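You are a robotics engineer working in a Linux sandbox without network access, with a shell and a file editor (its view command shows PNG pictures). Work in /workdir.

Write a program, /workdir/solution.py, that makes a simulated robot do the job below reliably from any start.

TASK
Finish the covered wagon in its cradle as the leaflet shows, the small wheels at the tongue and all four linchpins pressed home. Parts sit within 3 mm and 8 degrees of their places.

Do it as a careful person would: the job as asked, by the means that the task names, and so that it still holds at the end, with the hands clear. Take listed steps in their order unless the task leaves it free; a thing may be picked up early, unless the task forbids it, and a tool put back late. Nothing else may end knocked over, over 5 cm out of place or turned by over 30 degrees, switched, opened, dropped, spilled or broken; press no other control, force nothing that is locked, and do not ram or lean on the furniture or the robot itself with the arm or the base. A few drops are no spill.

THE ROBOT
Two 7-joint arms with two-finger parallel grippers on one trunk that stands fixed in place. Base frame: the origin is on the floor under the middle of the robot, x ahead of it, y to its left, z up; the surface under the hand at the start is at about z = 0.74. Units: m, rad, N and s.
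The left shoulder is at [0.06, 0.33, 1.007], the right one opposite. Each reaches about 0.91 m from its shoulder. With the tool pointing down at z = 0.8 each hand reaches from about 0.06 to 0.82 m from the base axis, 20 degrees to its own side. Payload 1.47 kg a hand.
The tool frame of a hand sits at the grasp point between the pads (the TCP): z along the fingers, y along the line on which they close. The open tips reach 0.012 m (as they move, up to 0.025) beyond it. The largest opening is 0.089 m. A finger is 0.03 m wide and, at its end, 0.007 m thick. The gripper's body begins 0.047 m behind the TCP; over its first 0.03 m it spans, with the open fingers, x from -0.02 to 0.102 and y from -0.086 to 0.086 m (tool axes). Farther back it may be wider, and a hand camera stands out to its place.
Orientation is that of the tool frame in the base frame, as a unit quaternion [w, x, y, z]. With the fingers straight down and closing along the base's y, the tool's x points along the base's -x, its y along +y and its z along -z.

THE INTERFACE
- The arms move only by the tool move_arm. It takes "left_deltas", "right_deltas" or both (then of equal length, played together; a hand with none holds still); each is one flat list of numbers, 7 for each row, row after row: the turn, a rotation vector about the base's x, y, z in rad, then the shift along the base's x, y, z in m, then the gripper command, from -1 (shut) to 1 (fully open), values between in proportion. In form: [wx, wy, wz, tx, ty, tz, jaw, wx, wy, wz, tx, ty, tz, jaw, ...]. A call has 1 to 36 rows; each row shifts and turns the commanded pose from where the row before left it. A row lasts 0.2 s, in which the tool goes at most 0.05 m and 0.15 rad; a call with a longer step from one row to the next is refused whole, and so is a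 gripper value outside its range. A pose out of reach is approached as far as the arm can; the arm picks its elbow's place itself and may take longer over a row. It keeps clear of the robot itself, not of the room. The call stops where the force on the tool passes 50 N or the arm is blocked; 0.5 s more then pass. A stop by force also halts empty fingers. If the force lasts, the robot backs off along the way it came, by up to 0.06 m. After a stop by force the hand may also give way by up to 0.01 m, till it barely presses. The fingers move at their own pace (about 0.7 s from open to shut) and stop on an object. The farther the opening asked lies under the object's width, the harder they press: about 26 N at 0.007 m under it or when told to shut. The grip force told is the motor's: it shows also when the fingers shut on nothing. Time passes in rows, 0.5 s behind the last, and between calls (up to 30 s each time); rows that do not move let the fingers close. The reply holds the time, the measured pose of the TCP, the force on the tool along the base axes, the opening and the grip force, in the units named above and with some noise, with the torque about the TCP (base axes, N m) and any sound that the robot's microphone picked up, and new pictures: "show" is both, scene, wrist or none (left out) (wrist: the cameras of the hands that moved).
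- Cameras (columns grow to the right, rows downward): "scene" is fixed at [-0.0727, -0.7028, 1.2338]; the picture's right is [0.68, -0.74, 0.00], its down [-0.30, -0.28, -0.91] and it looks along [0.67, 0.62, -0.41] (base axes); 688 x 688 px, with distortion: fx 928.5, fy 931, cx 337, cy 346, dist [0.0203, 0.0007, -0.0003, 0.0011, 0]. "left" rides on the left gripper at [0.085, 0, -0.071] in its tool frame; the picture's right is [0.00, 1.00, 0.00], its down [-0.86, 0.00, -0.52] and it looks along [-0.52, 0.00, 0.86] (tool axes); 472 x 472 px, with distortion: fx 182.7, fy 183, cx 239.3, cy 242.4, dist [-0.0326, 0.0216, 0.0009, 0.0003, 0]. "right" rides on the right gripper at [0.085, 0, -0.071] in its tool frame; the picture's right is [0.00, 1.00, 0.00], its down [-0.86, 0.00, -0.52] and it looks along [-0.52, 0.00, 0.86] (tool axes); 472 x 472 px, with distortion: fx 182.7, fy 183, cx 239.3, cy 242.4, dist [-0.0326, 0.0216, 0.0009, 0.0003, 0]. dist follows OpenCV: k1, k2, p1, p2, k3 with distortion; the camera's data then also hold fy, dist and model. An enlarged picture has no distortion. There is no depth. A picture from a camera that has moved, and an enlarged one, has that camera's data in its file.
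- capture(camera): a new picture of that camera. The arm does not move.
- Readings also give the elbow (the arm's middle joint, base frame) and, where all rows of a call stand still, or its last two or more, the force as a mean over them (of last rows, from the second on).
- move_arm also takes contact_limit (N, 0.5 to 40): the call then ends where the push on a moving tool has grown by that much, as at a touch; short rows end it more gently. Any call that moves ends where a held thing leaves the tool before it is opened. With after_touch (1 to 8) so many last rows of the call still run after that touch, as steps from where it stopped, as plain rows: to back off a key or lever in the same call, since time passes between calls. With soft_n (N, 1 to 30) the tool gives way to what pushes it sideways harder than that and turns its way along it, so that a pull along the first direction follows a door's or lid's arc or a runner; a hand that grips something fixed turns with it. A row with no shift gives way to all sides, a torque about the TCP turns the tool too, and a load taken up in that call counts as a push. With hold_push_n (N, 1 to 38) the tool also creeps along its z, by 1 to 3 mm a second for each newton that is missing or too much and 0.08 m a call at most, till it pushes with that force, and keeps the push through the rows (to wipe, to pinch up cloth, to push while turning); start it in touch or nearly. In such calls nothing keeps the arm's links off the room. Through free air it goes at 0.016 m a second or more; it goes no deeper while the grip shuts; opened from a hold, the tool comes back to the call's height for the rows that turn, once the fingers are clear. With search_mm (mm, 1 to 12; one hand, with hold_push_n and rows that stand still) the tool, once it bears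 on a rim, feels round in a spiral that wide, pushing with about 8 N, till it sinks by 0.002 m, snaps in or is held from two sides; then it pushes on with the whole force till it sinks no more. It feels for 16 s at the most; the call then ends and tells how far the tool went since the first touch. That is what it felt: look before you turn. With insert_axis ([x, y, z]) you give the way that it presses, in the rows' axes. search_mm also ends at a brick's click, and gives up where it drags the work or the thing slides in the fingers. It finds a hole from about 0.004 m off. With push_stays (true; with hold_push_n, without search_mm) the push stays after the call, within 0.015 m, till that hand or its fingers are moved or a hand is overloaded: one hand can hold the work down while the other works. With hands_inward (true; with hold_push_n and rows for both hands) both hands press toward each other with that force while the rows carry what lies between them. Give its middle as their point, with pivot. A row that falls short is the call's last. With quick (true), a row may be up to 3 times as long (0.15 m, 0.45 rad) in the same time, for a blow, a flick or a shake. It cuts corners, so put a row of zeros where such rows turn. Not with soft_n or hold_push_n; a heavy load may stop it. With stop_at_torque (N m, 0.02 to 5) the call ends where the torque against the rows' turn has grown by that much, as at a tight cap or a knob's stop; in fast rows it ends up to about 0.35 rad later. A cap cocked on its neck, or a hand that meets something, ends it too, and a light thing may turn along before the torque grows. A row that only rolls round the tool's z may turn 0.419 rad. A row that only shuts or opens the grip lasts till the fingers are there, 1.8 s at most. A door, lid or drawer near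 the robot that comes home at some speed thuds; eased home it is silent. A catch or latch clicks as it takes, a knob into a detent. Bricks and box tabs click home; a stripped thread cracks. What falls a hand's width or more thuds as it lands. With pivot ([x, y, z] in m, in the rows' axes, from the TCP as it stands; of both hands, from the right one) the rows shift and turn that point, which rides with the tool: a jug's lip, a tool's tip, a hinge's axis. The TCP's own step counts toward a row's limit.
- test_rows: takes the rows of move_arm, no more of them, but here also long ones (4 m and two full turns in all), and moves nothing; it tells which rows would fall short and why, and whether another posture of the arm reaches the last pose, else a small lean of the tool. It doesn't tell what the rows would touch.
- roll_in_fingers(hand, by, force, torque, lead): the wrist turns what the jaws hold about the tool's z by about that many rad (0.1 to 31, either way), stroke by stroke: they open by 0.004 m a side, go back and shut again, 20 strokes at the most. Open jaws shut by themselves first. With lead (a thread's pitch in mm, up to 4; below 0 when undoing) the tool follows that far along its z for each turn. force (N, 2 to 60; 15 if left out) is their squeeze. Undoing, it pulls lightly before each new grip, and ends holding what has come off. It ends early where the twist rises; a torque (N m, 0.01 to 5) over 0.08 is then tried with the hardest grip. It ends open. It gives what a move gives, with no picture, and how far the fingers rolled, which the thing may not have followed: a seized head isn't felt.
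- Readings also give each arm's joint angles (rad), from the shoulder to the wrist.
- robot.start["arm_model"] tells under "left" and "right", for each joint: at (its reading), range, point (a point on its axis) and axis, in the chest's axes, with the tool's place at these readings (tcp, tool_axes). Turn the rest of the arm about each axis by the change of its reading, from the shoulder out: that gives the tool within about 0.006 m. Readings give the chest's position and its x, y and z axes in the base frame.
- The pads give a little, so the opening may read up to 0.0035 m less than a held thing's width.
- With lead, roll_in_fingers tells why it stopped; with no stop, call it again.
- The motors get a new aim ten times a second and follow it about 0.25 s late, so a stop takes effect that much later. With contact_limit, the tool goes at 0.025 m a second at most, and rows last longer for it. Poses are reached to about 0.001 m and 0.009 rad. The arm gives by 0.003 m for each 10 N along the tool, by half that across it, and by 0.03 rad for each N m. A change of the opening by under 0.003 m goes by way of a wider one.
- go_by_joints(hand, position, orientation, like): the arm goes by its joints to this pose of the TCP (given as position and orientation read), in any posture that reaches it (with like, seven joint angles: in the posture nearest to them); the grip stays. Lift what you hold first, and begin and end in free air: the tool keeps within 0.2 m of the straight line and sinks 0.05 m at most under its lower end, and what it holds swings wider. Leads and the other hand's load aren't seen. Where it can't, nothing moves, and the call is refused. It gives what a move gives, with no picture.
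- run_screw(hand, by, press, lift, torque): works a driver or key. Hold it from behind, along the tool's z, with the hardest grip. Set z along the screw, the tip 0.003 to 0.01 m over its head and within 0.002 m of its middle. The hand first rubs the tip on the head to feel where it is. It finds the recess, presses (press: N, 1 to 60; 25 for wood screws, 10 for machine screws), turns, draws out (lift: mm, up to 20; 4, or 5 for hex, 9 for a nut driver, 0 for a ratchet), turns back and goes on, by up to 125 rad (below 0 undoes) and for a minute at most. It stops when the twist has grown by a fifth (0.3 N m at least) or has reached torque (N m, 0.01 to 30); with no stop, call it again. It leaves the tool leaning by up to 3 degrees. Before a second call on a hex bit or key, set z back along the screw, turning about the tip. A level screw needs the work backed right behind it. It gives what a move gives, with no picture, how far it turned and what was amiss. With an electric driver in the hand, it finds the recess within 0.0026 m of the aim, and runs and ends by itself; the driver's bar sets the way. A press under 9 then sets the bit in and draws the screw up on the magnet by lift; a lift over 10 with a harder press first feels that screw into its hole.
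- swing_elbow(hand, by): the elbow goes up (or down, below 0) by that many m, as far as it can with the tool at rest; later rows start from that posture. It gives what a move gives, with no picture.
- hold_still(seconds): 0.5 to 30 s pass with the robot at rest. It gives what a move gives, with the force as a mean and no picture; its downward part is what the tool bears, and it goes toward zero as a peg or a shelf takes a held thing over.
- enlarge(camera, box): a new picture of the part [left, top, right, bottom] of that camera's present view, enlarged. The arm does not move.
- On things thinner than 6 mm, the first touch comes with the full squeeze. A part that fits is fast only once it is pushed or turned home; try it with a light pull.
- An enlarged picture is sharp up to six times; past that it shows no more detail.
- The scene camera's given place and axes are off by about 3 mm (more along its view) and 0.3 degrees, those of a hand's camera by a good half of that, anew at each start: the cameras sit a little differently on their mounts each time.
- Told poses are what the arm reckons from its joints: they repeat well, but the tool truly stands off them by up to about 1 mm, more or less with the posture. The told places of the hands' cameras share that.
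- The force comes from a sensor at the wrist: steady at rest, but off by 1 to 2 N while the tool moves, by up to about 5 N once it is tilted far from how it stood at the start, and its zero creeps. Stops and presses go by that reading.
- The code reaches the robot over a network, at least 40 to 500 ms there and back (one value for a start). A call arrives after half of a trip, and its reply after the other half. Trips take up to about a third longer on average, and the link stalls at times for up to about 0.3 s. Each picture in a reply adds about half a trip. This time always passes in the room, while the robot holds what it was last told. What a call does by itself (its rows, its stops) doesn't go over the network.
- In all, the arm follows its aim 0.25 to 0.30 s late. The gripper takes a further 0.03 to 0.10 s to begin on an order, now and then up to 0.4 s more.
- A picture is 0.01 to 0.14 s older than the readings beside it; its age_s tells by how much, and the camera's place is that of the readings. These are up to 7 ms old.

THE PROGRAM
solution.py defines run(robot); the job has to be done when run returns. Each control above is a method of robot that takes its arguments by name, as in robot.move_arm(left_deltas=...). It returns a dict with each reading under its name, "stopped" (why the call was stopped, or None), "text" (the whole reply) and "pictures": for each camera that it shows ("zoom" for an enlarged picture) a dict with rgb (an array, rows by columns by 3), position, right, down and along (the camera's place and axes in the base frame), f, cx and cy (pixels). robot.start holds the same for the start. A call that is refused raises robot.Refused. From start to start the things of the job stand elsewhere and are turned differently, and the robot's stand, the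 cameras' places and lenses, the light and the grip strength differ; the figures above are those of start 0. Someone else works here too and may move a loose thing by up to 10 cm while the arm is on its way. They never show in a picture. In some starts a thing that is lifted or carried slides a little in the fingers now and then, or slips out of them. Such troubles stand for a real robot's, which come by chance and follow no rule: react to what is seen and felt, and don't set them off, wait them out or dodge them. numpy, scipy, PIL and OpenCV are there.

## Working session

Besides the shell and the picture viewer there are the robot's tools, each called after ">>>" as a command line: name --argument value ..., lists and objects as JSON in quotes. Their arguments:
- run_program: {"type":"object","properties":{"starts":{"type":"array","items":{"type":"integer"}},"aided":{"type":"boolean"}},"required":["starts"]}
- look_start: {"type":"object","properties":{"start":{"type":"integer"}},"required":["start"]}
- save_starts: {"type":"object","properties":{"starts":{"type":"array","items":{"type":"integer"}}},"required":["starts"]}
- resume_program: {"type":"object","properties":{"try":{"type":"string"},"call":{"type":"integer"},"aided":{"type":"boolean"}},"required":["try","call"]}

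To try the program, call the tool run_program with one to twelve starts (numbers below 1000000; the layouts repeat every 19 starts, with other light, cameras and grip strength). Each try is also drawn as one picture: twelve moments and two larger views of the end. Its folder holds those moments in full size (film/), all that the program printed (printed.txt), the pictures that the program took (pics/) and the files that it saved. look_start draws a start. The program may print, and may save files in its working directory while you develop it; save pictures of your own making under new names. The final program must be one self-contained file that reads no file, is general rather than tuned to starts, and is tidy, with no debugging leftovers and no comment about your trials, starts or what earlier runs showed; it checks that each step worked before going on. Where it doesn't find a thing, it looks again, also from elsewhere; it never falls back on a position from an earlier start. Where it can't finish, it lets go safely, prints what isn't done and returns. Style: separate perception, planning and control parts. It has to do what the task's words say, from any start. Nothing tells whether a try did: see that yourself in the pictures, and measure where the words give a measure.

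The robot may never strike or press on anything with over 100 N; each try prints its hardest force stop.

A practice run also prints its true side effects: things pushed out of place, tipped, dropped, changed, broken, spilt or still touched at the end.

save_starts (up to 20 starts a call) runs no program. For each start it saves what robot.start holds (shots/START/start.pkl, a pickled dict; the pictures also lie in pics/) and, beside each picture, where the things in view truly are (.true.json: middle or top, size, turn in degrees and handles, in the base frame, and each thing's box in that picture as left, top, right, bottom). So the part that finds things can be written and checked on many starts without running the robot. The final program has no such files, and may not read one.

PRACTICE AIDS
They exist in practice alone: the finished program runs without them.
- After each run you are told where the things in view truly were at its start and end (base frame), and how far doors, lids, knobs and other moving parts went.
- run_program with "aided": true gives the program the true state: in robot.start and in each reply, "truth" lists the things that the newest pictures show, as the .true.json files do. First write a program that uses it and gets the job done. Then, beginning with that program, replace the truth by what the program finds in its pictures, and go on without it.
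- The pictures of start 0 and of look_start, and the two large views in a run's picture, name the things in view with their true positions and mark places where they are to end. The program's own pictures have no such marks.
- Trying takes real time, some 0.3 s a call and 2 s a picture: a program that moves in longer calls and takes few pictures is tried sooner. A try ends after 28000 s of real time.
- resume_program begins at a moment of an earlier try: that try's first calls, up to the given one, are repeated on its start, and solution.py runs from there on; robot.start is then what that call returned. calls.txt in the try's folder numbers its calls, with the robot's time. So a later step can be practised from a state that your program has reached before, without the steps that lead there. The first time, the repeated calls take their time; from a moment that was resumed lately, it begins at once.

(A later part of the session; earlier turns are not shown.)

```bash
cd /workdir; cat src/e_control.py
```

```text
# ======================================================================================
# Control
# ======================================================================================

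ATTEMPTS = 16              # steps and retries for one place
SQUEEZE = 0.008            # the fingers are told to shut by this much more than the part's width
PUSHED = {SMALL_WHEEL: 3, LARGE_WHEEL: 3, PIN: 13}      # parts that are pushed home, and how hard (N)


class Trouble(Exception):
    """A step did not go as planned; it may be tried again."""


class Hand:
    """One arm with its gripper and camera."""

    def __init__(self, robot, name):
        self.robot, self.name = robot, name
        self.side = 1 if name == "left" else -1
        self.arm = Arm(robot.start, name)
        self.lens = {key: robot.start["pictures"][name][key] for key in ("f", "cx", "cy")}
        self.pixels = len(robot.start["pictures"][name]["rgb"])
        self.trust, self.white = 0, np.ones(3)
        self.part = self.grasp = None
        self._note(robot.start)
        self.aim, self.opening = self.pose, min(self.width, WIDEST)
        self.mount = inverse(self.pose) @ camera_pose(robot.start["pictures"][name])
        self.park = self.posture(looking((0.32, 0.33 * self.side, 1.32), np.pi))

    def posture(self, pose):
        return self.arm.solve(pose[None], self.arm.seeds(pose[None], 0))[0][0]

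    def _ask(self, control, **arguments):
        try:
            return getattr(self.robot, control)(**arguments)
        except self.robot.Refused as refusal:
            raise Trouble(f"the robot refused: {refusal}") from None

    def _note(self, reply):
        w, x, y, z = reply[f"{self.name}_orientation"]
        self.pose = frame(Rotation.from_quat([x, y, z, w]).as_matrix(), reply[f"{self.name}_position"])
        self.joints = np.array(reply[f"{self.name}_joint angles"])
        self.force = np.array(reply[f"{self.name}_force"])
        self.width = reply[f"{self.name}_grip_width"]
        self.stopped, self.snapped = reply["stopped"], "snap" in reply["text"]

    def _check(self):
        """Raises if the last motion was cut short or has cost the hand its part."""
        if self.stopped:
            self.aim = self.pose
        if self.grasp and self.width < self.grasp.widths[0] - 0.003:
            name, self.part, self.grasp = self.part.kind.name, None, None
            raise Trouble(f"the {name} slipped out of the fingers")
        if self.stopped:
            raise Trouble(f"the {self.name} arm was stopped: {self.stopped}")

    def follow(self, *poses, step=0.04, rest=1, **options):
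        """Goes through the poses in straight lines, then rests for some rows."""
        jaw = 2 * self.opening / WIDEST - 1
        rows = []
        for pose in poses:
            turning, shifting = rotation_between(self.aim, pose), (pose - self.aim)[:3, 3]
            count = int(max(np.linalg.norm(shifting) / step, np.linalg.norm(turning) / 0.12) + 0.999)
            rows += [[*(turning / max(count, 1)), *(shifting / max(count, 1)), jaw]] * count
            self.aim = pose
        rows += [[0] * 6 + [jaw]] * rest
        for first in range(0, len(rows), 36):
            flat = [float(value) for row in rows[first:first + 36] for value in row]
            self._note(self._ask("move_arm", **{f"{self.name}_deltas": flat}, **options))
            self._check()
        if self.miss(self.aim) > 0.006:
            self.aim = self.pose

    def miss(self, pose):
        return distance(pose[:3, 3], self.pose[:3, 3])

    def settle(self, pose):
        """Corrects the hand, in free air, until it stands as near to the pose as the arm can."""
        for _ in range(3):
            if self.miss(pose) > 0.0006 or np.linalg.norm(rotation_between(pose, self.pose)) > 0.012:
                self.aim = self.pose
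                self.follow(pose)
        if self.miss(pose) > 0.0015:
            raise Trouble(f"the {self.name} arm falls short of its goal")

    def open_to(self, opening):
        opening = float(np.clip(opening, 0, WIDEST))
        if opening != self.opening:
            self.opening = opening
            self.follow()

    def swing_to(self, joints):
        """Goes to a posture by the joints."""
        pose = self.arm.chain(joints[None])[0][0]
        x, y, z, w = Rotation.from_matrix(pose[:3, :3]).as_quat().tolist()
        self._note(self._ask("go_by_joints", hand=self.name, position=pose[:3, 3].tolist(),
                             orientation=[w, x, y, z], like=joints.tolist()))
        self.aim = pose if self.miss(pose) < 0.0015 else self.pose
        self._check()

    def outline(self):
        return outline(self.width, self.grasp)

    def enlarge(self, centre, half):
        """A view of the square of the camera's picture round this pixel."""
        half = int(np.clip(half, self.pixels / 12, self.pixels / 2))
        u, v = np.clip(centre, half, self.pixels - half).astype(int).tolist()
        reply = self._ask("enlarge", camera=self.name, box=[u - half, v - half, u + half, v + half])
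        return View(reply["pictures"]["zoom"], self.pose, self.mount, self.width, self.white)

    def photograph(self, points, border):
        """A view that takes in the points and a border round them."""
        seen = apply(inverse(self.pose @ self.mount), np.atleast_2d(points))
        depth = np.maximum(seen[:, 2:], 0.03)
        pixels = seen[:, :2] / depth * self.lens["f"] + (self.lens["cx"], self.lens["cy"])
        half = np.ptp(pixels, axis=0).max() / 2 + border / depth.mean() * self.lens["f"]
        return self.enlarge((pixels.min(0) + pixels.max(0)) / 2, half)

    def calibrate(self):
        """Finds how the camera sits from the open fingers, unless that is well known already."""
        if self.trust < 0.75:
            self.open_to(WIDEST)
            tips = box((-16, 16), (-51, 51), fingertip(WIDEST) / MM + np.array([-20, 0]))
            mount, support = camera_mount(self.photograph(apply(self.pose, tips), 0.004))
            if support > max(self.trust, 0.4):
                self.mount, self.trust = mount, support


class Pilot:
    """Takes the hands about the bench. One hand works at a time while the other waits high above."""

    def __init__(self, hands, bench):
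        self._hands, self.bench, self.active = hands, bench, None

    @property
    def hands(self):
        """Both hands, the working one first."""
        return sorted(self._hands, key=lambda hand: hand is not self.active)

    def relief(self, *without, loose=True):
        return Relief(self.bench.cradle, self.bench.things(without, loose))

    def space(self, hand, relief):
        other = next(other for other in self.hands if other is not hand)
        return Space(hand.arm, relief, other.arm.links(other.park[None])[0])

    def planner(self, *without):
        relief = self.relief(*without)
        return Planner(self.bench, relief, {hand: self.space(hand, relief) for hand in self.hands})

    def lift(self, hand):
        """Draws the hand back from what it encloses and up to where it can travel."""
        relief, points = self.relief(), hand.outline()
        if relief.raised(hand.aim, points)[2, 3] > hand.aim[2, 3] + 0.001:
            back = withdrawn(hand.aim, 0.02)
            hand.follow(back, step=0.008, rest=0)
            hand.follow(relief.raised(back, points))

    def _swing(self, hand, joints, relief):
        route = self.space(hand, relief).route(hand.joints, joints, hand.outline(), hand.park)
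        if route is None:
            raise Trouble(f"no free way for the {hand.name} arm")
        for posture in route:
            hand.swing_to(posture)

    def park(self):
        if self.active:
            self.lift(self.active)
            self._swing(self.active, self.active.park, self.relief())
            self.active = None

    def glide(self, hand, pose):
        """Takes the hand a short way, over whatever lies between."""
        hand.follow(*self.relief().over(hand.aim, pose, hand.outline()))

    def hover(self, hand, pose, rise):
        """Takes the hand at least so high above a pose, in a posture from which it can sink to it."""
        if hand is not self.active:
            self.park()
            self.active = hand
        relief = self.relief()
        above = relief.raised(shift(rise * EZ) @ pose, hand.outline())
        space = self.space(hand, relief)
        if not space.can_glide(hand.joints, hand.pose, above, pose):
            joints, cost = space.postures(pose[None], min(above[2, 3] - pose[2, 3], Planner.RISE))
            if not np.isfinite(cost[0]):
                raise Trouble(f"the {hand.name} arm cannot reach its goal")
            higher, reached = hand.arm.solve(above[None], joints)
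            self.lift(hand)
            self._swing(hand, (higher if reached[0] else joints)[0], relief)
        self.glide(hand, above)

    def visit(self, hands, poses):
        """Takes the first of the empty hands that can get there to the first pose it can reach. Gives that hand."""
        for hand in hands:
            reachable = np.isfinite(self.space(hand, self.relief()).postures(np.array(poses))[1])
            if reachable.any():
                self.hover(hand, poses[reachable.argmax()], 0)
                hand.open_to(WIDEST)
                hand.calibrate()
                return hand
        return None


class Surveyor:
    """Takes the pictures from which the bench is known."""

    STATIONS = ((-0.1, 0.25, 0), (0.04, 0.25, 0), (-0.03, 0.14, 90), (-0.03, 0.35, -90))     # x, y, heading
    SHIFTS = ((0, 0, 0), (0.03, -0.08, 25), (-0.03, 0.07, -25))

    def __init__(self, pilot):
        self.pilot, self.bench, self.rounds = pilot, pilot.bench, -1

    @staticmethod
    def discover(hands):
        """The bench with the wagon and the leaflet, from high above."""
        for x, y, lean in ((0.45, 0.2, 10), (0.38, 0.22, 25), (0.5, 0.25, 0)):
            views = []
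            for hand in hands:
                hand.swing_to(hand.posture(looking((x, y * hand.side, 1.08), 15 * DEG * hand.side, lean * DEG)))
                hand.follow()
            for hand in hands:
                hand.calibrate()
                views.append(hand.enlarge((hand.pixels / 2,) * 2, hand.pixels / 2))
                views[-1].white = hand.white = white_of(views[-1])
            wagon = find_wagon(views)
            if wagon.support > 0.25:
                break
        for hand in hands:
            hand.swing_to(hand.park)
        if wagon.support <= 0.25:
            raise Trouble("the wagon was not found")
        bench = Bench(wagon.pose)
        bench.wagon = bench.cradle
        bench.furniture = [(LEAFLET, on_table(find_leaflet(bench.cradle, views).pose))]
        return bench

    def _tour(self):
        """Views of the whole bench from some stations over each half of it, which differ from round to round."""
        views = []
        self.rounds += 1
        for hand in self.pilot.hands:
            for x, y, heading in np.add(self.STATIONS, self.SHIFTS[self.rounds % len(self.SHIFTS)]):
                spot = apply(self.bench.cradle, (x, y * hand.side, 0.24))
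                poses = [looking(spot - 0.25 * lean * EX, heading * DEG * hand.side) for lean in (0, 0.15, 0.3)]
                if self.pilot.visit([hand], poses):
                    views += [hand.enlarge(np.multiply((u, 0.32), hand.pixels), 0.265 * hand.pixels)
                              for u in (0.3, 0.715)]
        return views

    def survey(self):
        """Finds the loose parts anew; while some are missing it looks again from elsewhere."""
        bench, views = self.bench, []
        for _ in self.SHIFTS:
            views += self._tour()
            for side, board in BOARDS.items():
                if all(shape is not board for shape, _ in bench.furniture):
                    found = find_board(side, bench.cradle, views)
                    bench.furniture += [(board, on_table(found.pose))] if found.support > 0.3 else []
            bench.take_stock(find_parts(bench, self.pilot.relief(loose=False), views))
            if len(bench.loose) + len(bench.mounted) == len(PLACES):
                break

    def inspect(self):
        """Finds the body and all parts on it anew, from its four corners."""
        bench, views = self.bench, []
        span = apply(bench.wagon, box((-75, 95), (-60, 60), (45, 110)))
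        for side, x in ((-1, -0.06), (-1, 0.06), (1, 0.06), (1, -0.06)):
            spot = apply(bench.cradle, (x, side * 0.04, 0.18))
            poses = [looking(spot - 0.25 * lean * EX, -side * 90 * DEG) for lean in (0, 0.15, 0.3)]
            hand = self.pilot.visit(self.pilot.hands, poses)
            views += [hand.photograph(span, 0)] if hand else []
        self._find_body(views)
        for place in PLACES:
            self._find_mounted(place, views)

    def _find_body(self, views, load=()):
        found = find_body(self.bench, views, load)
        if found.support < 0.25:
            raise Trouble("the wagon does not show clearly")
        self.bench.wagon = found.pose

    def _find_mounted(self, place, views):
        found = find_mounted(self.bench, place, views)
        if found:
            self.bench.mounted[place] = inverse(self.bench.wagon) @ found.pose
        else:
            self.bench.mounted.pop(place, None)

    def look_at_part(self, hand, part, pick):
        """Finds a loose part exactly, from over the spot where the hand will take it and from beside that."""
        self.pilot.hover(hand, withdrawn(pick, 0.02), 0.03)
        hand.open_to(WIDEST)
        border, above = 1.7 * part.kind.shape.radius + 0.008, hand.aim
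        views = [hand.photograph(part.centre, border)]
        aside = 0.06 * above[:3, 1] * np.sign(above[:3, 1] @ (np.array([0.4, 0, 0]) - above[:3, 3]) or 1)
        self.pilot.glide(hand, self.pilot.relief().raised(shift(aside + 0.02 * EZ) @ above, hand.outline()))
        views.append(hand.photograph(part.centre, border))
        pose = find_again(part, self.bench, self.pilot.relief(loose=False), views)
        if pose is None:
            self.bench.phantoms.append(part)
            raise Trouble(f"the {part.kind.name} is not where it was seen")
        part.pose = pose

    def look_at_wagon(self, hand, place, earlier=()):
        """Finds the wagon's body exactly, round a place. Gives the views."""
        span = np.array([place.kind.centre(place.before(length)) for length in (0, place.stroke)])
        span = np.vstack([span, span[0] * (0.6, 0.3, 1)])
        views = [*earlier, hand.photograph(apply(self.bench.wagon, span), place.kind.shape.radius + 0.02)]
        self._find_body(views, [(place.kind.shape, view.gripper[1] @ hand.grasp.held[0]) for view in views if hand.grasp])
        return views

    def look_in_hand(self, hand):
        """Finds how the part truly sits in the fingers."""
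        kind, held = hand.part.kind, hand.grasp.held[0]
        view = hand.photograph(apply(hand.pose @ held, kind.shape.corners), 0.008)
        found = find_held(self.bench, kind, held, view)
        if found.support < 0.12:
            raise Trouble(f"the {kind.name} does not sit in the fingers as it should")
        hand.grasp = Grasps.single(kind, inverse(hand.pose) @ found.pose, hand.grasp.widths[0])

    def look_at_place(self, hand, place):
        """Finds how far a part on the wagon is from home."""
        self._find_mounted(place, self.look_at_wagon(hand, place))
        if place not in self.bench.mounted:
            raise Trouble(f"the {place.name} is not in its place")


class Assembler:
    """Brings the parts to the wagon one by one."""

    def __init__(self, pilot, surveyor):
        self.pilot, self.surveyor, self.bench = pilot, surveyor, pilot.bench
        self.pressed, self.touched = set(), False

    def unfinished(self):
        """The places whose parts are not home, in the leaflet's order."""
        mounted = self.bench.mounted
        return [place for place in PLACES
                if place not in mounted or (place.kind is PIN and place not in self.pressed)
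                or place.remaining(mounted[place]) > place.tolerance(mounted)]

    def assemble(self):
        """Works on the first unfinished place until an inspection finds none, or one has used up its attempts."""
        attempts, doubt = collections.Counter(), True
        while max(attempts.values(), default=0) < ATTEMPTS:
            place = next(iter(self.unfinished()), None)
            attempts[place] += 1
            try:
                self.free_hand()
                if (doubt and self.touched) or place is None:
                    self.surveyor.inspect()
                    if not self.unfinished():
                        return
                if doubt or place is None:
                    self.surveyor.survey()
                elif place in self.bench.mounted and place.kind in PUSHED:
                    self.push_home(place)
                else:
                    self.bring(place)
                doubt = False
            except Trouble as trouble:
                print(f"{place.name if place else 'inspection'}: {trouble}")
                doubt = True

    def choose(self, place):
        parts = [part for part in self.bench.loose if part.kind is place.kind]
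        planners = {part: self.pilot.planner(part) for part in parts}
        move = (cheapest(planner.direct(part, place) for part, planner in planners.items())
                or cheapest(planner.detour(part, place) for part, planner in planners.items()))
        if not move:
            raise Trouble(f"no {place.kind.name} was found that can be brought")
        return move

    def bring(self, place):
        """Takes a part to the place, or a step nearer to it."""
        if place in self.bench.mounted:
            self.bench.loose.append(Part(place.kind, self.bench.wagon @ self.bench.mounted.pop(place)))
        move = self.choose(place)
        self.surveyor.look_at_part(move.hand, move.part, move.pick)
        move.pick = self.pilot.planner(move.part).nearest(move.grasp, move.part.pose, move.pick, PICK_GAP)
        if move.pick is None:
            return
        self.pick(move)
        if move.perch is None:
            self.put_on(move.hand, place, move.short)
        else:
            self.perch(move.hand, move.perch)

    def pick(self, move):
        hand, width, before = move.hand, move.grasp.widths[0], withdrawn(move.pick, 0.02)
        self.pilot.hover(hand, before, 0.01)
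        hand.open_to(width + 2 * PICK_GAP)
        self.touched = True
        hand.follow(before, move.pick, step=0.005, contact_limit=6)
        hand.settle(move.pick)
        hand.open_to(width - SQUEEZE)
        if abs(hand.width - width + 0.0005) > 0.002:
            raise Trouble(f"the fingers did not close on the {move.part.kind.name}")
        error = (inverse(hand.pose) @ move.pick)[:3, 3] * (1, 0, 1)
        hand.part, hand.grasp = move.part, Grasps.single(move.part.kind, shift(error) @ move.grasp.held[0], width)
        self.bench.loose.remove(move.part)
        self.pilot.lift(hand)

    def release(self, hand):
        """Opens the fingers a little and draws them away."""
        width, hand.part, hand.grasp = hand.width, None, None
        hand.open_to(width + 2 * RELEASE_GAP + 0.0005)
        self.pilot.lift(hand)

    def lower(self, hand, tool):
        """Sets the held part down on the bench from this tool pose."""
        part, before = hand.part, withdrawn(tool, 0.02)
        self.pilot.hover(hand, before, 0.01)
        try:
            hand.follow(before, tool, step=0.003, contact_limit=4)
        except Trouble:
            if not hand.grasp or hand.miss(tool) > 0.006:
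                raise
        pose = part.kind.levelled(hand.pose @ hand.grasp.held[0], 15 * DEG)
        drop = self.pilot.relief().clearance(apply(pose, part.kind.points), 0)
        self.bench.loose.append(Part(part.kind, shift(-max(drop, 0) * EZ) @ pose))
        self.release(hand)

    def perch(self, hand, pose):
        self.surveyor.look_in_hand(hand)
        costs, tools = self.pilot.planner().options(hand.grasp, pose, RELEASE_GAP)[hand]
        if np.isfinite(costs[0]):
            self.lower(hand, tools[0])

    def free_hand(self):
        """After trouble: sets down what the hand still holds, or opens it, and lifts it clear."""
        hand = self.pilot.active
        if hand and hand.grasp:
            self.pilot.lift(hand)
            tool = self.pilot.planner().set_down(hand, hand.grasp, hand.part)
            if tool is None:
                raise Trouble(f"no room to set the {hand.part.kind.name} down")
            self.lower(hand, tool)
        elif hand:
            if hand.width > hand.opening + 0.002:
                hand.open_to(hand.width + 2 * RELEASE_GAP)
            self.pilot.lift(hand)

    def leave(self):
        """Empties the hand and takes it away."""
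        for step in (self.free_hand, self.pilot.park):
            try:
                step()
            except Trouble as trouble:
                print(f"Leaving: {trouble}")

    def goal(self, hand, place, tool):
        """The tool pose, near a given one, in which to let go of the held part; and how far from home that is."""
        planner = self.pilot.planner()
        for short in place.shorts:
            goal = planner.nearest(hand.grasp, self.bench.wagon @ place.before(short), tool, RELEASE_GAP)
            if goal is not None:
                return goal, short
        raise Trouble(f"the {place.kind.name} sits badly in the fingers")

    def put_on(self, hand, place, short):
        """Carries the held part to the wagon, measures both, and puts it on."""
        costs, goals = self.pilot.planner().onto(hand.grasp, place, short)[hand]
        if not np.isfinite(costs[0]):
            raise Trouble(f"the {place.kind.name} cannot go on as it is held")
        way = self.bench.wagon[:3, :3] @ place.way
        self.pilot.hover(hand, shift(-(place.stroke - short + LEAD) * way) @ goals[0], 0.035)
        self.surveyor.look_in_hand(hand)
        views = self.surveyor.look_at_wagon(hand, place)
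        goal, short = self.goal(hand, place, goals[0])
        self.sink(hand, shift(-(place.stroke - short + LEAD + 0.002) * way) @ goal)
        self.surveyor.look_in_hand(hand)
        self.surveyor.look_at_wagon(hand, place, views)
        goal, short = self.goal(hand, place, goal)
        self.insert(hand, place, goal, short)
        self.bench.mounted[place] = place.before(short)
        self.release(hand)
        if not (short and place.kind in PUSHED):
            self.surveyor.look_at_place(hand, place)

    @staticmethod
    def sink(hand, pose):
        """Goes level until it is over the pose, and then down to it, ready to stop at a touch."""
        hand.follow(shift((hand.aim - pose)[2, 3] * EZ) @ pose, pose, step=0.005, contact_limit=6)

    def insert(self, hand, place, goal, short):
        """Feeds the part on; where it meets the rim, draws it back and tries a little aside."""
        way = self.bench.wagon[:3, :3] @ place.way
        sight = hand.pose[:3, :3] @ (hand.grasp.held[0][:3, 3] - EYE)
        across = unit(np.cross(way, sight))
        back = -way * (place.stroke - short + LEAD)
        for a, b in ((0, 0), (1, 0), (-1, 0), (0, 1), (0, -1), (2, 0), (-2, 0), (1, 1), (-1, -1), (1, -1), (-1, 1)):
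            aim = shift(0.0011 * (a * np.cross(across, way) + b * across)) @ goal
            hand.follow(shift(back) @ aim, step=0.005)
            if self.feed(hand, place, aim, way, short):
                return
            hand.follow(shift((aim - hand.aim)[:3, 3] @ way * way + back) @ hand.aim, step=0.005, rest=0)
        raise Trouble(f"the {place.kind.name} does not go on")

    def feed(self, hand, place, goal, way, short):
        """Advances step by step, steering by the readings until the part enters and by the side force after.

        Tells whether the part went on.
        """
        nose = hand.grasp.held[0][:3, 3]
        overrun = 0.004 if place.kind is PIN and not short else 0
        hand.follow(rest=3)
        zero, yielded = hand.force, 0.0
        for count in range(30):
            error = apply(goal, nose) - apply(hand.pose, nose)
            left, push = error @ way, (zero - hand.force) @ way
            depth = place.stroke - short - left
            astray, side = error - left * way, hand.force - zero + push * way
            if place.kind is PIN and hand.snapped:
                self.pressed.add(place)
                overrun = 0.002
            if push > resistance(place.kind, depth):
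                return left < 0.002 or (place.kind is PIN and depth > 0.006)
            if left + overrun < 0.0003:
                return True
            step = min(0.0012 if depth < 0.004 else 0.002 if way[2] < -0.5 else 0.0035, left + overrun + 0.0002)
            if np.linalg.norm(side) > 0.7:
                aside = 0.00015 * side * (yielded < 0.003)
                yielded += np.linalg.norm(aside)
            else:
                aside = 0.5 * astray * (depth < 0.001 and not yielded and np.linalg.norm(astray) > 0.0003)
                step *= count > 3 or np.linalg.norm(aside) < 0.0004
            hand.follow(shift(aside + step * way) @ hand.aim)
        return False

    def push_home(self, place):
        """Pushes a wheel or a pin the rest of the way with the fingers."""
        short = max(0, place.remaining(self.bench.mounted[place]))
        move = self.pilot.planner(place).push(place, short)
        if not move:
            raise Trouble(f"the {place.name} cannot be reached")
        hand, wagon = move.hand, self.bench.wagon
        way = wagon[:3, :3] @ place.way
        self.pilot.hover(hand, shift(-(short + LEAD) * way) @ move.pick, 0.045)
        hand.open_to(WIDEST)
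        self.surveyor.look_at_place(hand, place)
        goal = self.bench.wagon @ inverse(wagon) @ move.pick
        hand.open_to(move.grasp.widths[0])
        self.sink(hand, shift(-(max(0, place.remaining(self.bench.mounted[place])) + LEAD) * way) @ goal)
        hand.follow(rest=3)
        zero = hand.force
        for _ in range(25):
            left = (goal - hand.pose)[:3, 3] @ way
            hand.follow(shift((0.004 if left > 0.004 and place.kind is not PIN else 0.0012) * way) @ hand.aim)
            if hand.snapped:
                hand.follow(shift(0.0015 * way) @ hand.aim)
            elif (zero - hand.force) @ way < PUSHED[place.kind] and left > -0.005:
                continue
            self.pressed.add(place)
            break
        self.bench.mounted[place] = place.pose
        back = shift(-0.006 * way) @ hand.aim
        hand.follow(back, self.pilot.relief().raised(shift(0.04 * EZ) @ back, hand.outline()), step=0.015)
        hand.open_to(WIDEST)
        self.surveyor.look_at_place(hand, place)


def resistance(kind, depth):
    """The most force (N) that a part needs at this depth if it is going on properly."""
    if kind is PIN:
        return 5 if depth < 0.006 else PUSHED[PIN]
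    return 2.5


def run(robot):
    hands = [Hand(robot, "right"), Hand(robot, "left")]
    try:
        pilot = Pilot(hands, Surveyor.discover(hands))
    except Trouble as trouble:
        print(f"Nothing is done: {trouble}")
        return
    assembler = Assembler(pilot, Surveyor(pilot))
    assembler.assemble()
    assembler.leave()
    if assembler.unfinished():
        print("Not done:", ", ".join(place.name for place in assembler.unfinished()))
```

```bash
cd /workdir; cat src/a_geometry.py src/b_kit.py
```

```text
"""Assembles the covered wagon in its cradle, in the order of the leaflet.

The file has five parts: geometry, the model of the kit, perception, planning and control.
Lengths are in metres; the drawings of the kit are in millimetres.
"""
import collections
import functools
import itertools

import cv2
import numpy as np
from scipy.ndimage import gaussian_filter
from scipy.spatial import ConvexHull
from scipy.spatial.transform import Rotation

MM = 0.001
DEG = np.pi / 180
EX, EY, EZ = np.eye(3)


# ======================================================================================
# Geometry
# ======================================================================================

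def unit(v):
    v = np.asarray(v, float)
    return v / np.maximum(np.linalg.norm(v, axis=-1, keepdims=True), 1e-12)


def frame(rotation=None, position=(0, 0, 0)):
    pose = np.eye(4)
    if rotation is not None:
        pose[:3, :3] = rotation
    pose[:3, 3] = position
    return pose


def shift(vector):
    return frame(None, vector)


def turn(rotation_vector):
    return frame(Rotation.from_rotvec(rotation_vector).as_matrix())


def turn_about(point, rotation_vector):
    return shift(point) @ turn(rotation_vector) @ shift(-np.asarray(point))


def inverse(pose):
    return np.linalg.inv(pose)


def apply(pose, points):
    """The points moved by a pose, or by each of a stack of poses."""
    if pose.ndim > 2:
        return points @ pose[..., :3, :3].swapaxes(-1, -2) + pose[..., None, :3, 3]
    return np.asarray(points) @ pose[:3, :3].T + pose[:3, 3]


def rotation_between(a, b):
    """Rotation vector, in base axes, that takes pose a to pose b."""
    return Rotation.from_matrix(b[:3, :3] @ a[:3, :3].T).as_rotvec()


def blend(a, b, part):
    """The pose that lies this part of the way from pose a to pose b."""
    return shift(part * (b - a)[:3, 3]) @ turn_about(a[:3, 3], part * rotation_between(a, b)) @ a


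def swing(a, b):
    """Shortest rotation vector that takes direction a to direction b."""
    axis = np.cross(a, b)
    return unit(axis) * np.arctan2(np.linalg.norm(axis), np.dot(a, b))


def angle(a, b):
    return float(np.arccos(np.clip(unit(a) @ unit(b), -1, 1)))


def distance(a, b):
    return float(np.linalg.norm(np.subtract(a, b)))


def box(x, y, z):
    """Corners of a block, from its ranges in millimetres."""
    return np.array(list(itertools.product(x, y, z)), float) * MM


def lathe(profile, axis=2, at=(0, 0, 0), sides=32):
    """Corners of a turned piece, from (radius, height) pairs in millimetres."""
    a = np.arange(sides) * 2 * np.pi / sides
    rings = [np.c_[r * np.cos(a), r * np.sin(a), np.full(sides, h)] for r, h in profile]
    return (np.roll(np.vstack(rings), axis - 2, axis=1) + at) * MM


def ring(radius, at, normal, squeeze=1.0, sides=32):
    """A round line on a flat face: the rim of a hole or a change of colour."""
    normal = np.asarray(normal, float)
    points = lathe([(radius, 0)], int(np.argmax(np.abs(normal))), sides=sides) * [squeeze, 1, 1]
    return np.vstack([points, points[:1]]) + np.multiply(at, MM), np.tile(normal, (sides + 1, 1))


def cloud(solids, spacing):
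    """Points all over the surface of convex solids, their corners among them."""
    points = []
    for corners in solids:
        for triangle in corners[ConvexHull(corners).simplices]:
            count = int(np.linalg.norm(triangle - triangle[[1, 2, 0]], axis=1).max() / spacing * 2) + 1
            weights = [(i, j, count - i - j) for i in range(count + 1) for j in range(count + 1 - i)]
            points.append(np.array(weights) @ triangle / count)
    points = np.vstack(points)
    points = points[np.argsort(-np.abs(points - points.mean(0)).sum(1))]
    kept = np.unique(np.floor(points / spacing), axis=0, return_index=True)[1]
    return np.vstack([points[kept], *solids])


class Shape:
    """Convex solids and lines on them, sampled along every edge that a camera could see.

    Blanks are solids that only hide things. Of a dark shape only the outline shows.
    """

    def __init__(self, solids, lines=(), blanks=(), spacing=0.001, dark=False):
        self.solids, self.spacing, self.dark = list(solids) + list(blanks), spacing, dark
        self.corners = np.vstack(self.solids)
        self.planes = []
        edges = []
        for index, corners in enumerate(self.solids):
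            hull = ConvexHull(corners)
            self.planes.append(np.unique(hull.equations.round(7), axis=0))
            if index < len(solids):
                edges += self._hull_edges(hull)
        for points, normals in lines:
            edges += [(points[k], points[k + 1], normals[k], normals[k], True) for k in range(len(points) - 1)]
        start, end, face_a, face_b, sharp = (np.array(column) for column in zip(*edges))
        length = np.linalg.norm(end - start, axis=1)
        count = np.maximum(1, np.round(length / spacing)).astype(int)
        edge = np.repeat(np.arange(len(count)), count)
        part = np.concatenate([(np.arange(n) + 0.5) / n for n in count])[:, None]
        self.points = start[edge] * (1 - part) + end[edge] * part
        self.tangents = unit(end - start)[edge]
        self.face_a, self.face_b, self.sharp = face_a[edge], face_b[edge], sharp[edge]
        self.weights = (length / count / spacing)[edge]
        self.bounds = [(c.mean(0), np.linalg.norm(c - c.mean(0), axis=1).max()) for c in self.solids]
        self.middle = (self.corners.min(0) + self.corners.max(0)) / 2
        self.radius = np.linalg.norm(self.corners - self.middle, axis=1).max()

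    @staticmethod
    def _hull_edges(hull):
        normals = hull.equations[:, :3]
        edges = []
        for face, (corners, others) in enumerate(zip(hull.simplices, hull.neighbors)):
            for k, other in enumerate(others):
                cosine = normals[face] @ normals[other]
                if other > face and cosine < 1 - 1e-7:
                    a, b = hull.points[np.delete(corners, k)]
                    edges.append((a, b, normals[face], normals[other], cosine < np.cos(50 * DEG)))
        return edges

    def hides(self, points, eye, slack=0.0003):
        """Which of the points lie behind or in this shape as seen from the eye (all in its frame)."""
        hidden = np.zeros(len(points), bool)
        rays = eye - points
        squares = np.maximum((rays ** 2).sum(1), 1e-12)
        for planes, (centre, radius) in zip(self.planes, self.bounds):
            along = np.clip(((centre - points) * rays).sum(1) / squares, 0, 1)
            near = ~hidden & (((points + along[:, None] * rays - centre) ** 2).sum(1) < radius ** 2)
            if near.any():
                height = points[near] @ planes[:, :3].T + planes[:, 3] + slack
                rate = rays[near] @ planes[:, :3].T
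                crossing = -height / np.where(np.abs(rate) < 1e-12, 1e-12, rate)
                enter = np.where(rate < 0, crossing, 0).max(1).clip(0)
                leave = np.where(rate >= 0, crossing, 1).min(1).clip(None, 1)
                hidden[near] = enter < leave
        return hidden

    def edges_seen(self, eye):
        """Indices of the edge samples that show from the eye, given in the shape's frame."""
        view = unit(eye - self.points)
        a, b = (self.face_a * view).sum(1), (self.face_b * view).sum(1)
        chosen = np.flatnonzero(((a > 0) != (b > 0)) | (self.sharp & (np.minimum(a, b) > 0.12)))
        chosen = chosen[~self.hides(self.points[chosen], eye, 0.0001)]
        if self.dark:
            chosen = chosen[~self.hides(self.points[chosen], 2 * self.points[chosen] - eye, 0.00002)]
        return chosen

    def gap(self, points):
        """A lower bound of each point's distance from the shape, negative inside it."""
        return np.min([(points @ p[:, :3].T + p[:, 3]).max(-1) for p in self.planes], axis=0)


# ======================================================================================
# The kit, the bench and the gripper
# ======================================================================================

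TABLE = 0.74
BOARD_THICKNESS = 0.009
BENCH = ((-0.24, 0.55), (-0.575, 0.575))   # x and y from the cradle; a wall or a machine may adjoin
WIDEST = 0.0889
MIRROR = np.array([1, -1, 1])


class Kind:
    """A sort of loose part.

    painted: points just inside it that show its paint from any side.
    steady, shaky: the directions of the part that may point up as it lies; it is only set down steady.
    grips: closing axis, width, and the points of the part that the pads should cover.
    twins: the turns that leave it looking the same.
    """

    def __init__(self, name, shape, paint, painted, steady, shaky, grips, twins):
        self.name, self.shape, self.paint, self.painted = name, shape, paint, painted
        self.steady, self.rests, self.grips = steady, steady + shaky, grips
        self.twins, self.is_round = np.array(twins), len(twins) > 2
        self.points = cloud(shape.solids, 0.003)

    def resting(self, up, spot, heading=0.0):
        """Pose in which the part lies on a level spot, its middle over it."""
        tip_over = turn(swing(up, EZ) if up[2] > -1 else np.pi * EX)
        pose = turn(heading * EZ) @ tip_over @ shift(-self.shape.middle)
        return shift(spot - EZ * self.lowest(pose)) @ pose

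    def twist(self, a, b):
        """The angle by which two poses of the part look turned against each other."""
        traces = np.einsum("ij,nji->n", b[:3, :3].T @ a[:3, :3], self.twins[:, :3, :3])
        return float(np.arccos(np.clip((traces.max() - 1) / 2, -1, 1)))

    def attitudes(self):
        """The poses in which it can lie with its middle at the origin, turned in small steps."""
        poses = []
        for up, heading in itertools.product(self.rests, np.arange(0, 360, 15) * DEG):
            pose = self.resting(up, np.zeros(3), heading)
            if all(self.twist(pose, other) > 9 * DEG for other in poses):
                poses.append(shift(-self.centre(pose)) @ pose)
        return np.array(poses)

    def levelled(self, pose, tolerance):
        """The pose set straight about the part's middle, if it is that near to a way of lying."""
        across = np.cross(EZ, pose[:3, 2])
        if self.is_round and np.linalg.norm(across) > 0.5:
            pose = pose @ turn(EZ * np.arctan2(across @ pose[:3, 1], across @ pose[:3, 0]))
        ups = np.array([pose[:3, :3] @ twin[:3, :3] @ up for twin in self.twins for up in self.rests])
        up = ups[ups[:, 2].argmax()]
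        return turn_about(self.centre(pose), swing(up, EZ)) @ pose if angle(up, EZ) < tolerance else pose

    def lowest(self, pose):
        return apply(pose, self.shape.corners)[:, 2].min()

    def centre(self, pose):
        return apply(pose, self.shape.middle)


def line_between(a, b):
    return np.linspace(a, b, 9) * MM


SPINS = [turn(k * 15 * DEG * EZ) for k in range(24)]


def make_wheel(name, radius):
    rings = ((6.4, 7), (radius - 5.5, 3.8), (radius - 1, 3.8))
    shape = Shape([lathe([(radius, -3.8), (radius, 3.8)], sides=48), lathe([(11, -7), (11, 7)])],
                  [ring(r, (0, 0, k * z), (0, 0, k)) for k in (-1, 1) for r, z in rings])
    grips = [(EX, 2 * radius * MM, line_between((0, 0, -4), (0, 0, 4)))]
    painted = lathe([(r, k * z) for r, z in ((radius - 7, 3), (9, 6)) for k in (-1, 1)], sides=16)
    return Kind(name, shape, "red", painted, [EZ], [EY], grips, SPINS + [spin @ turn(np.pi * EX) for spin in SPINS])


def make_pin():
    shape = Shape([lathe([(6, 14), (6, 25.2), (5.5, 26.5), (4.2, 27)]),
                   lathe([(1, 0), (1.9, 1.5), (1.9, 14)], sides=16)], spacing=0.0005)
    grips = [(EX, 0.012, line_between((0, 0, 17.5), (0, 0, 25))), (EX, 0.0038, line_between((0, 0, 2), (0, 0, 9)))]
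    painted = lathe([(5, 15), (5, 20), (4.5, 26), (0.5, 8)], sides=10)
    return Kind("linchpin", shape, "yellow", painted, [EY], [EZ, -EZ], grips, SPINS)


def make_barrel():
    shape = Shape([lathe([(9.8, 0), (11.15, 7), (11.4, 14), (11.15, 21), (9.8, 28)]),
                   lathe([(11.4, 6), (11.4, 7.6)]), lathe([(11.4, 20.4), (11.4, 22)])],
                  [ring(2.85, (0, 0, 0), -EZ)], spacing=0.0007)
    grips = [(EX, 0.023, line_between((0, 0, z), (0, 0, z + 9))) for z in (13.5, 5.5)]
    painted = lathe([(8.5, 1), (10, 14), (8.5, 27)], sides=12)
    return Kind("barrel", shape, "brown", painted, [EZ, EY], [-EZ], grips, SPINS)


def make_seat():
    shape = Shape([box((-23, 23), (-10.6, 11), (0, 16)), box((-25, 25), (-12.6, 12), (16, 20)),
                   box((-25, 25), (7.6, 12), (20, 36))], [ring(2.85, (x, 0, 0), -EZ) for x in (-14, 14)])
    ends = (((0, -8, 18), (0, 8, 18)), ((0, -12, 18), (0, -3, 18)), ((0, 10, 24), (0, 10, 35)))
    grips = [(EX, 0.05, line_between(*end)) for end in ends] + [(EY, 0.0246, line_between((-9, 0, 18), (9, 0, 18)))]
    painted = np.vstack([box(np.linspace(-22, 22, 5), (-9.5, 10), (1, 10)),
                         box(np.linspace(-24, 24, 5), (-11.5, 0, 11), (18,)),
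                         box(np.linspace(-24, 24, 5), (10,), (27, 35))])
    return Kind("seat", shape, "green", painted, [EZ, -EY], [EY, EX, -EX], grips, [np.eye(4)])


def make_hood():
    a = np.linspace(0, np.pi, 25)
    across, up = np.r_[27, 27 * np.cos(a), -27], np.r_[9, 33 + 27 * np.sin(a), 9]
    normals = np.c_[np.r_[1, np.cos(a), -1], 0 * up, np.r_[0, np.sin(a), 0]]

    def section(y):
        return np.c_[across, np.full(len(up), y), up] * MM

    shape = Shape([np.vstack([section(-46), section(46)]), box((-20.75, 20.75), (-40.5, 40.5), (0, 9))],
                  [ring(17, (0, k * 46, 34), k * EY, 0.8) for k in (-1, 1)]
                  + [(section(k * y), normals) for k in (-1, 1) for y in (12, 15.2, 38.8, 42)], spacing=0.002)
    grips = [(EX, 0.054, line_between((0, y - 8, 20), (0, y + 8, 30))) for y in (0, -24, 24)]
    grips += [(EZ, 0.06, line_between((0, y - 8, 30), (0, y + 8, 30))) for y in (0, -24, 24)]
    painted = np.vstack([section(y)[::2] for y in np.linspace(-46, 46, 5)]) * 0.94 + 2 * MM * EZ
    return Kind("hood", shape, "cream", painted, [EZ, EY], [EX, -EZ], grips, [np.eye(4), turn(np.pi * EZ)])


SMALL_WHEEL, LARGE_WHEEL = make_wheel("small wheel", 22.9), make_wheel("large wheel", 27.9)
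PIN, BARREL, SEAT, HOOD = make_pin(), make_barrel(), make_seat(), make_hood()
KINDS = (HOOD, SEAT, LARGE_WHEEL, SMALL_WHEEL, BARREL, PIN)

# The wagon's frame: on the table under the cradle's middle, x away from the tongue.
AXLES = ((-50, 45), (45, 50))
PIN_HOLE = 53.6
PEGS = ((-63, -14), (-63, 14), (82, -14), (82, 14))


def make_body():
    solids = [box((-79.9, 97.7), (-26.9, 26.9), (62, 67.9)),
              box((-39.9, 51.8), (-26.9, -21.8), (67.9, 89.7)), box((-39.9, 51.8), (21.8, 26.9), (67.9, 89.7)),
              box((-39.9, -35), (-21.8, 21.8), (67.9, 89.7)), box((47, 51.8), (-21.8, 21.8), (67.9, 89.7)),
              box((-119.8, -50), (-3.8, 3.8), (47, 51.9)), box((-107.8, -102.2), (-21.8, 21.8), (51.9, 56.8))]
    solids += [lathe([(2.5, 68), (2.5, 75.4), (1.9, 76)], at=(x, y, 0), sides=16) for x, y in PEGS]
    lines = []
    a = np.arange(17) * np.pi / 8
    dx, dy = 2.2 * np.cos(a), 2.2 * np.sin(a)
    dz = np.sqrt(36 - dx ** 2)
    for x, z in AXLES:
        solids += [lathe([(4.7, -63), (6, -61.7), (6, 61.7), (4.7, 63)], 1, (x, 0, z)),
                   box((x - 7, x + 7), (-31, 31), (z - 6, 62))]
        lines += [(np.c_[x + dx, y + dy, z + dz] * MM, np.c_[dx, 0 * a, dz] / 6) for y in (-PIN_HOLE, PIN_HOLE)]
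    return Shape(solids, lines)


def make_board(side):
    """A board with its pin block and its two wheel stands, which lie on the wagon's side of it."""
    solids = [box((-95, 95), (-100, 100), (0, 9)), box((-50, 50), (0, 24), (9, 26)),
              box((-72, -24), (60, 80), (9, 17)), box((16, 68), (60, 80), (9, 17))]
    solids = [corners * [1, -side, 1] for corners in solids]
    return Shape(solids[:2], [ring(2.3, (x, -side * 12, 26), EZ) for x in (-28, 28)], solids[2:], spacing=0.002)


BODY = make_body()
CRADLE = Shape([box((-85, 85), (-65, 65), (0, 10))] + [box((-20, 10), (27.6 * k, 35.4 * k), (10, 82)) for k in (-1, 1)],
               blanks=[box((-38, 38), (-27, 27), (10, 62))], spacing=0.002)
BOX_RIM = np.vstack([line_between((-37.5, 24.4 * k, 89), (49.4, 24.4 * k, 89)) for k in (-1, 1)]
                    + [line_between((x, -24.4, 89), (x, 24.4, 89)) for x in (-37.5, 49.4)])
BOARD_FACE = box(np.linspace(-93, 93, 13), np.linspace(-98, 98, 13), (9,))
BOARDS = {side: make_board(side) for side in (-1, 1)}
LEAFLET = Shape([np.vstack([box((0, 190), (-210, 210), (0,)), box((140, 144), (-210, 210), (265,))])], spacing=0.005)


class Place:
    """Where a part belongs on the wagon, the direction in which it goes on, and how far.

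    shorts: how far from home the part may be let go, to drop or be pushed the rest of the way; the best first.
    keeper: the place of the pin that keeps the part on.
    """

    def __init__(self, name, kind, position, rotation=(0, 0, 0), way=-EZ, stroke=8, shorts=(0, 3.5), keeper=None):
        self.name, self.kind, self.way, self.keeper = name, kind, np.asarray(way), keeper
        self.stroke, self.shorts = stroke * MM, np.multiply(shorts, MM)
        self.pose = shift(np.multiply(position, MM)) @ turn(rotation)

    def before(self, length):
        """The part's pose on the wagon at this distance from home."""
        return shift(-length * self.way) @ self.pose

    def remaining(self, pose):
        """How far a part in this pose on the wagon still has to go."""
        return float((self.kind.centre(self.pose) - self.kind.centre(pose)) @ self.way)

    def tolerance(self, mounted):
        """How far from home the part may be seen. A wheel must leave room for its pin, and may then slide up to it."""
        if self.keeper:
            return 0.0032 if self.keeper in mounted else 0.0018
        return 0.0025

    def bears(self, kind, pose):
        """Whether a part in this pose on the wagon has started onto this place."""
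        if kind is not self.kind:
            return False
        astray = distance(kind.centre(pose), kind.centre(self.before(self.remaining(pose))))
        return astray < 0.004 and abs(self.remaining(pose)) < self.stroke - 0.003 and kind.twist(pose, self.pose) < 0.3


def make_places():
    places = []
    for side, name in ((-1, "left"), (1, "right")):
        wheels, pins = [], []
        for (x, z), end, wheel in zip(AXLES, ("front", "rear"), (SMALL_WHEEL, LARGE_WHEEL)):
            pins.append(Place(f"{name} {end} linchpin", PIN, (x, side * PIN_HOLE, z - 8), stroke=14, shorts=(0, 7)))
            wheels.append(Place(f"{name} {end} wheel", wheel, (x, side * 38, z), np.pi / 2 * EX, -side * EY,
                                stroke=32, shorts=(14, 19), keeper=pins[-1]))
        places += wheels + pins
    places += [Place(f"{name} barrel", BARREL, (82, y, 68)) for name, y in (("left", -14), ("right", 14))]
    places.append(Place("seat", SEAT, (-63, 0, 68), -np.pi / 2 * EZ))
    places.append(Place("hood", HOOD, (6, 0, 81), np.pi / 2 * EZ, stroke=9))
    return places


PLACES = make_places()


def fingertip(opening):
    """How far the tips reach beyond the TCP; the fingers swing on parallel links."""
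    return np.sqrt(0.055 ** 2 - (opening / 2 - 0.009) ** 2) - 0.03004


def finger_solids(opening):
    """The blades of the fingers, and their thicker ends behind them, in the tool's frame."""
    y, z = opening / 2 / MM, fingertip(opening) / MM
    blade = np.vstack([box((-x, x), (y, y + 6.2), (z - back,)) for x, back in ((16, 38), (16, 4), (15, 1.2), (12, 0))])
    solids = [blade, box((-16, 16), (y + 6, y + 11.7), (z - 38, z - 19))]
    return solids + [corners * MIRROR for corners in solids]


def hand_solids(opening):
    """The rest of the gripper: knuckles, housing, camera and wrist."""
    y, z = opening / 2 / MM, fingertip(opening) / MM
    knuckle = np.vstack([box((-14, 14), (y + 3, y + 13), (z - 38,)), box((-10, 10), (y, y + 34), (z - 58,)),
                         box((-10, 10), (y, y + 38), (z - 70,)), box((-10, 10), (20, 48), (-98,))])
    housing = np.vstack([box((-20, 20), (-36, 36), (-47,)), box((-26, 30), (-46, 46), (-77,)),
                         lathe([(42, -150)], sides=12)])
    camera = np.vstack([box((70, 102), (-16, 16), (-90, -57)), box((35,), (-6, 6), (-132, -115))])
    return [knuckle, knuckle * MIRROR, housing, camera, box((-58, -30), (-22, 22), (-128, -88)),
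            lathe([(45, -150), (45, -240)], sides=12)]


@functools.lru_cache(maxsize=64)
def gripper_shape(opening):
    """The fingers as the hand's camera sees them, past their rounded corners."""
    y, z = opening / 2 / MM, fingertip(opening) / MM
    finger = [box((-14.6, 13.2), (y, y + 1.1), (z - 33, z - 1.4)), box((-17, 17), (y + 1.1, y + 6), (z - 38, z - 4.1))]
    back = box((-16, 16), (y + 6, y + 11.7), (z - 40, z - 20.3))
    return Shape(finger + [corners * MIRROR for corners in finger],
                 blanks=[back, back * MIRROR] + hand_solids(opening)[:3], dark=True)


def on_table(pose):
    """The nearest pose that stands level on the table."""
    return shift((*pose[:2, 3], TABLE)) @ turn(np.arctan2(pose[1, 0], pose[0, 0]) * EZ)


class Part:
    """A part of the kit, where it was last seen or left."""

    def __init__(self, kind, pose):
        self.kind, self.pose = kind, pose

    @property
    def centre(self):
        return self.kind.centre(self.pose)


class Bench:
    """All that is known to be on the bench.

    Parts on the wagon are kept in the wagon's frame. Phantoms were seen from afar but not from near.
    """

    def __init__(self, wagon):
        self.wagon, self.furniture, self.loose, self.mounted, self.phantoms = wagon, [], [], {}, []

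    def take_stock(self, parts):
        """Notes newly found parts: as mounted if they stand on a free place, else as loose."""
        self.loose = list(parts)
        for part, place in itertools.product(parts, PLACES):
            pose = inverse(self.wagon) @ part.pose
            if part in self.loose and place not in self.mounted and place.bears(part.kind, pose):
                self.loose.remove(part)
                self.mounted[place] = place.before(max(0, place.remaining(pose)))

    @property
    def cradle(self):
        return on_table(self.wagon)

    def things(self, without=(), loose=True):
        """Shapes and poses; the wagon's body, a loose part or a place may be left out."""
        things = {BODY: (BODY, self.wagon), CRADLE: (CRADLE, self.cradle)}
        things.update({place: (place.kind.shape, self.wagon @ pose) for place, pose in self.mounted.items()})
        things.update({part: (part.kind.shape, part.pose) for part in self.loose if loose})
        return [thing for key, thing in things.items() if key not in without] + self.furniture
```

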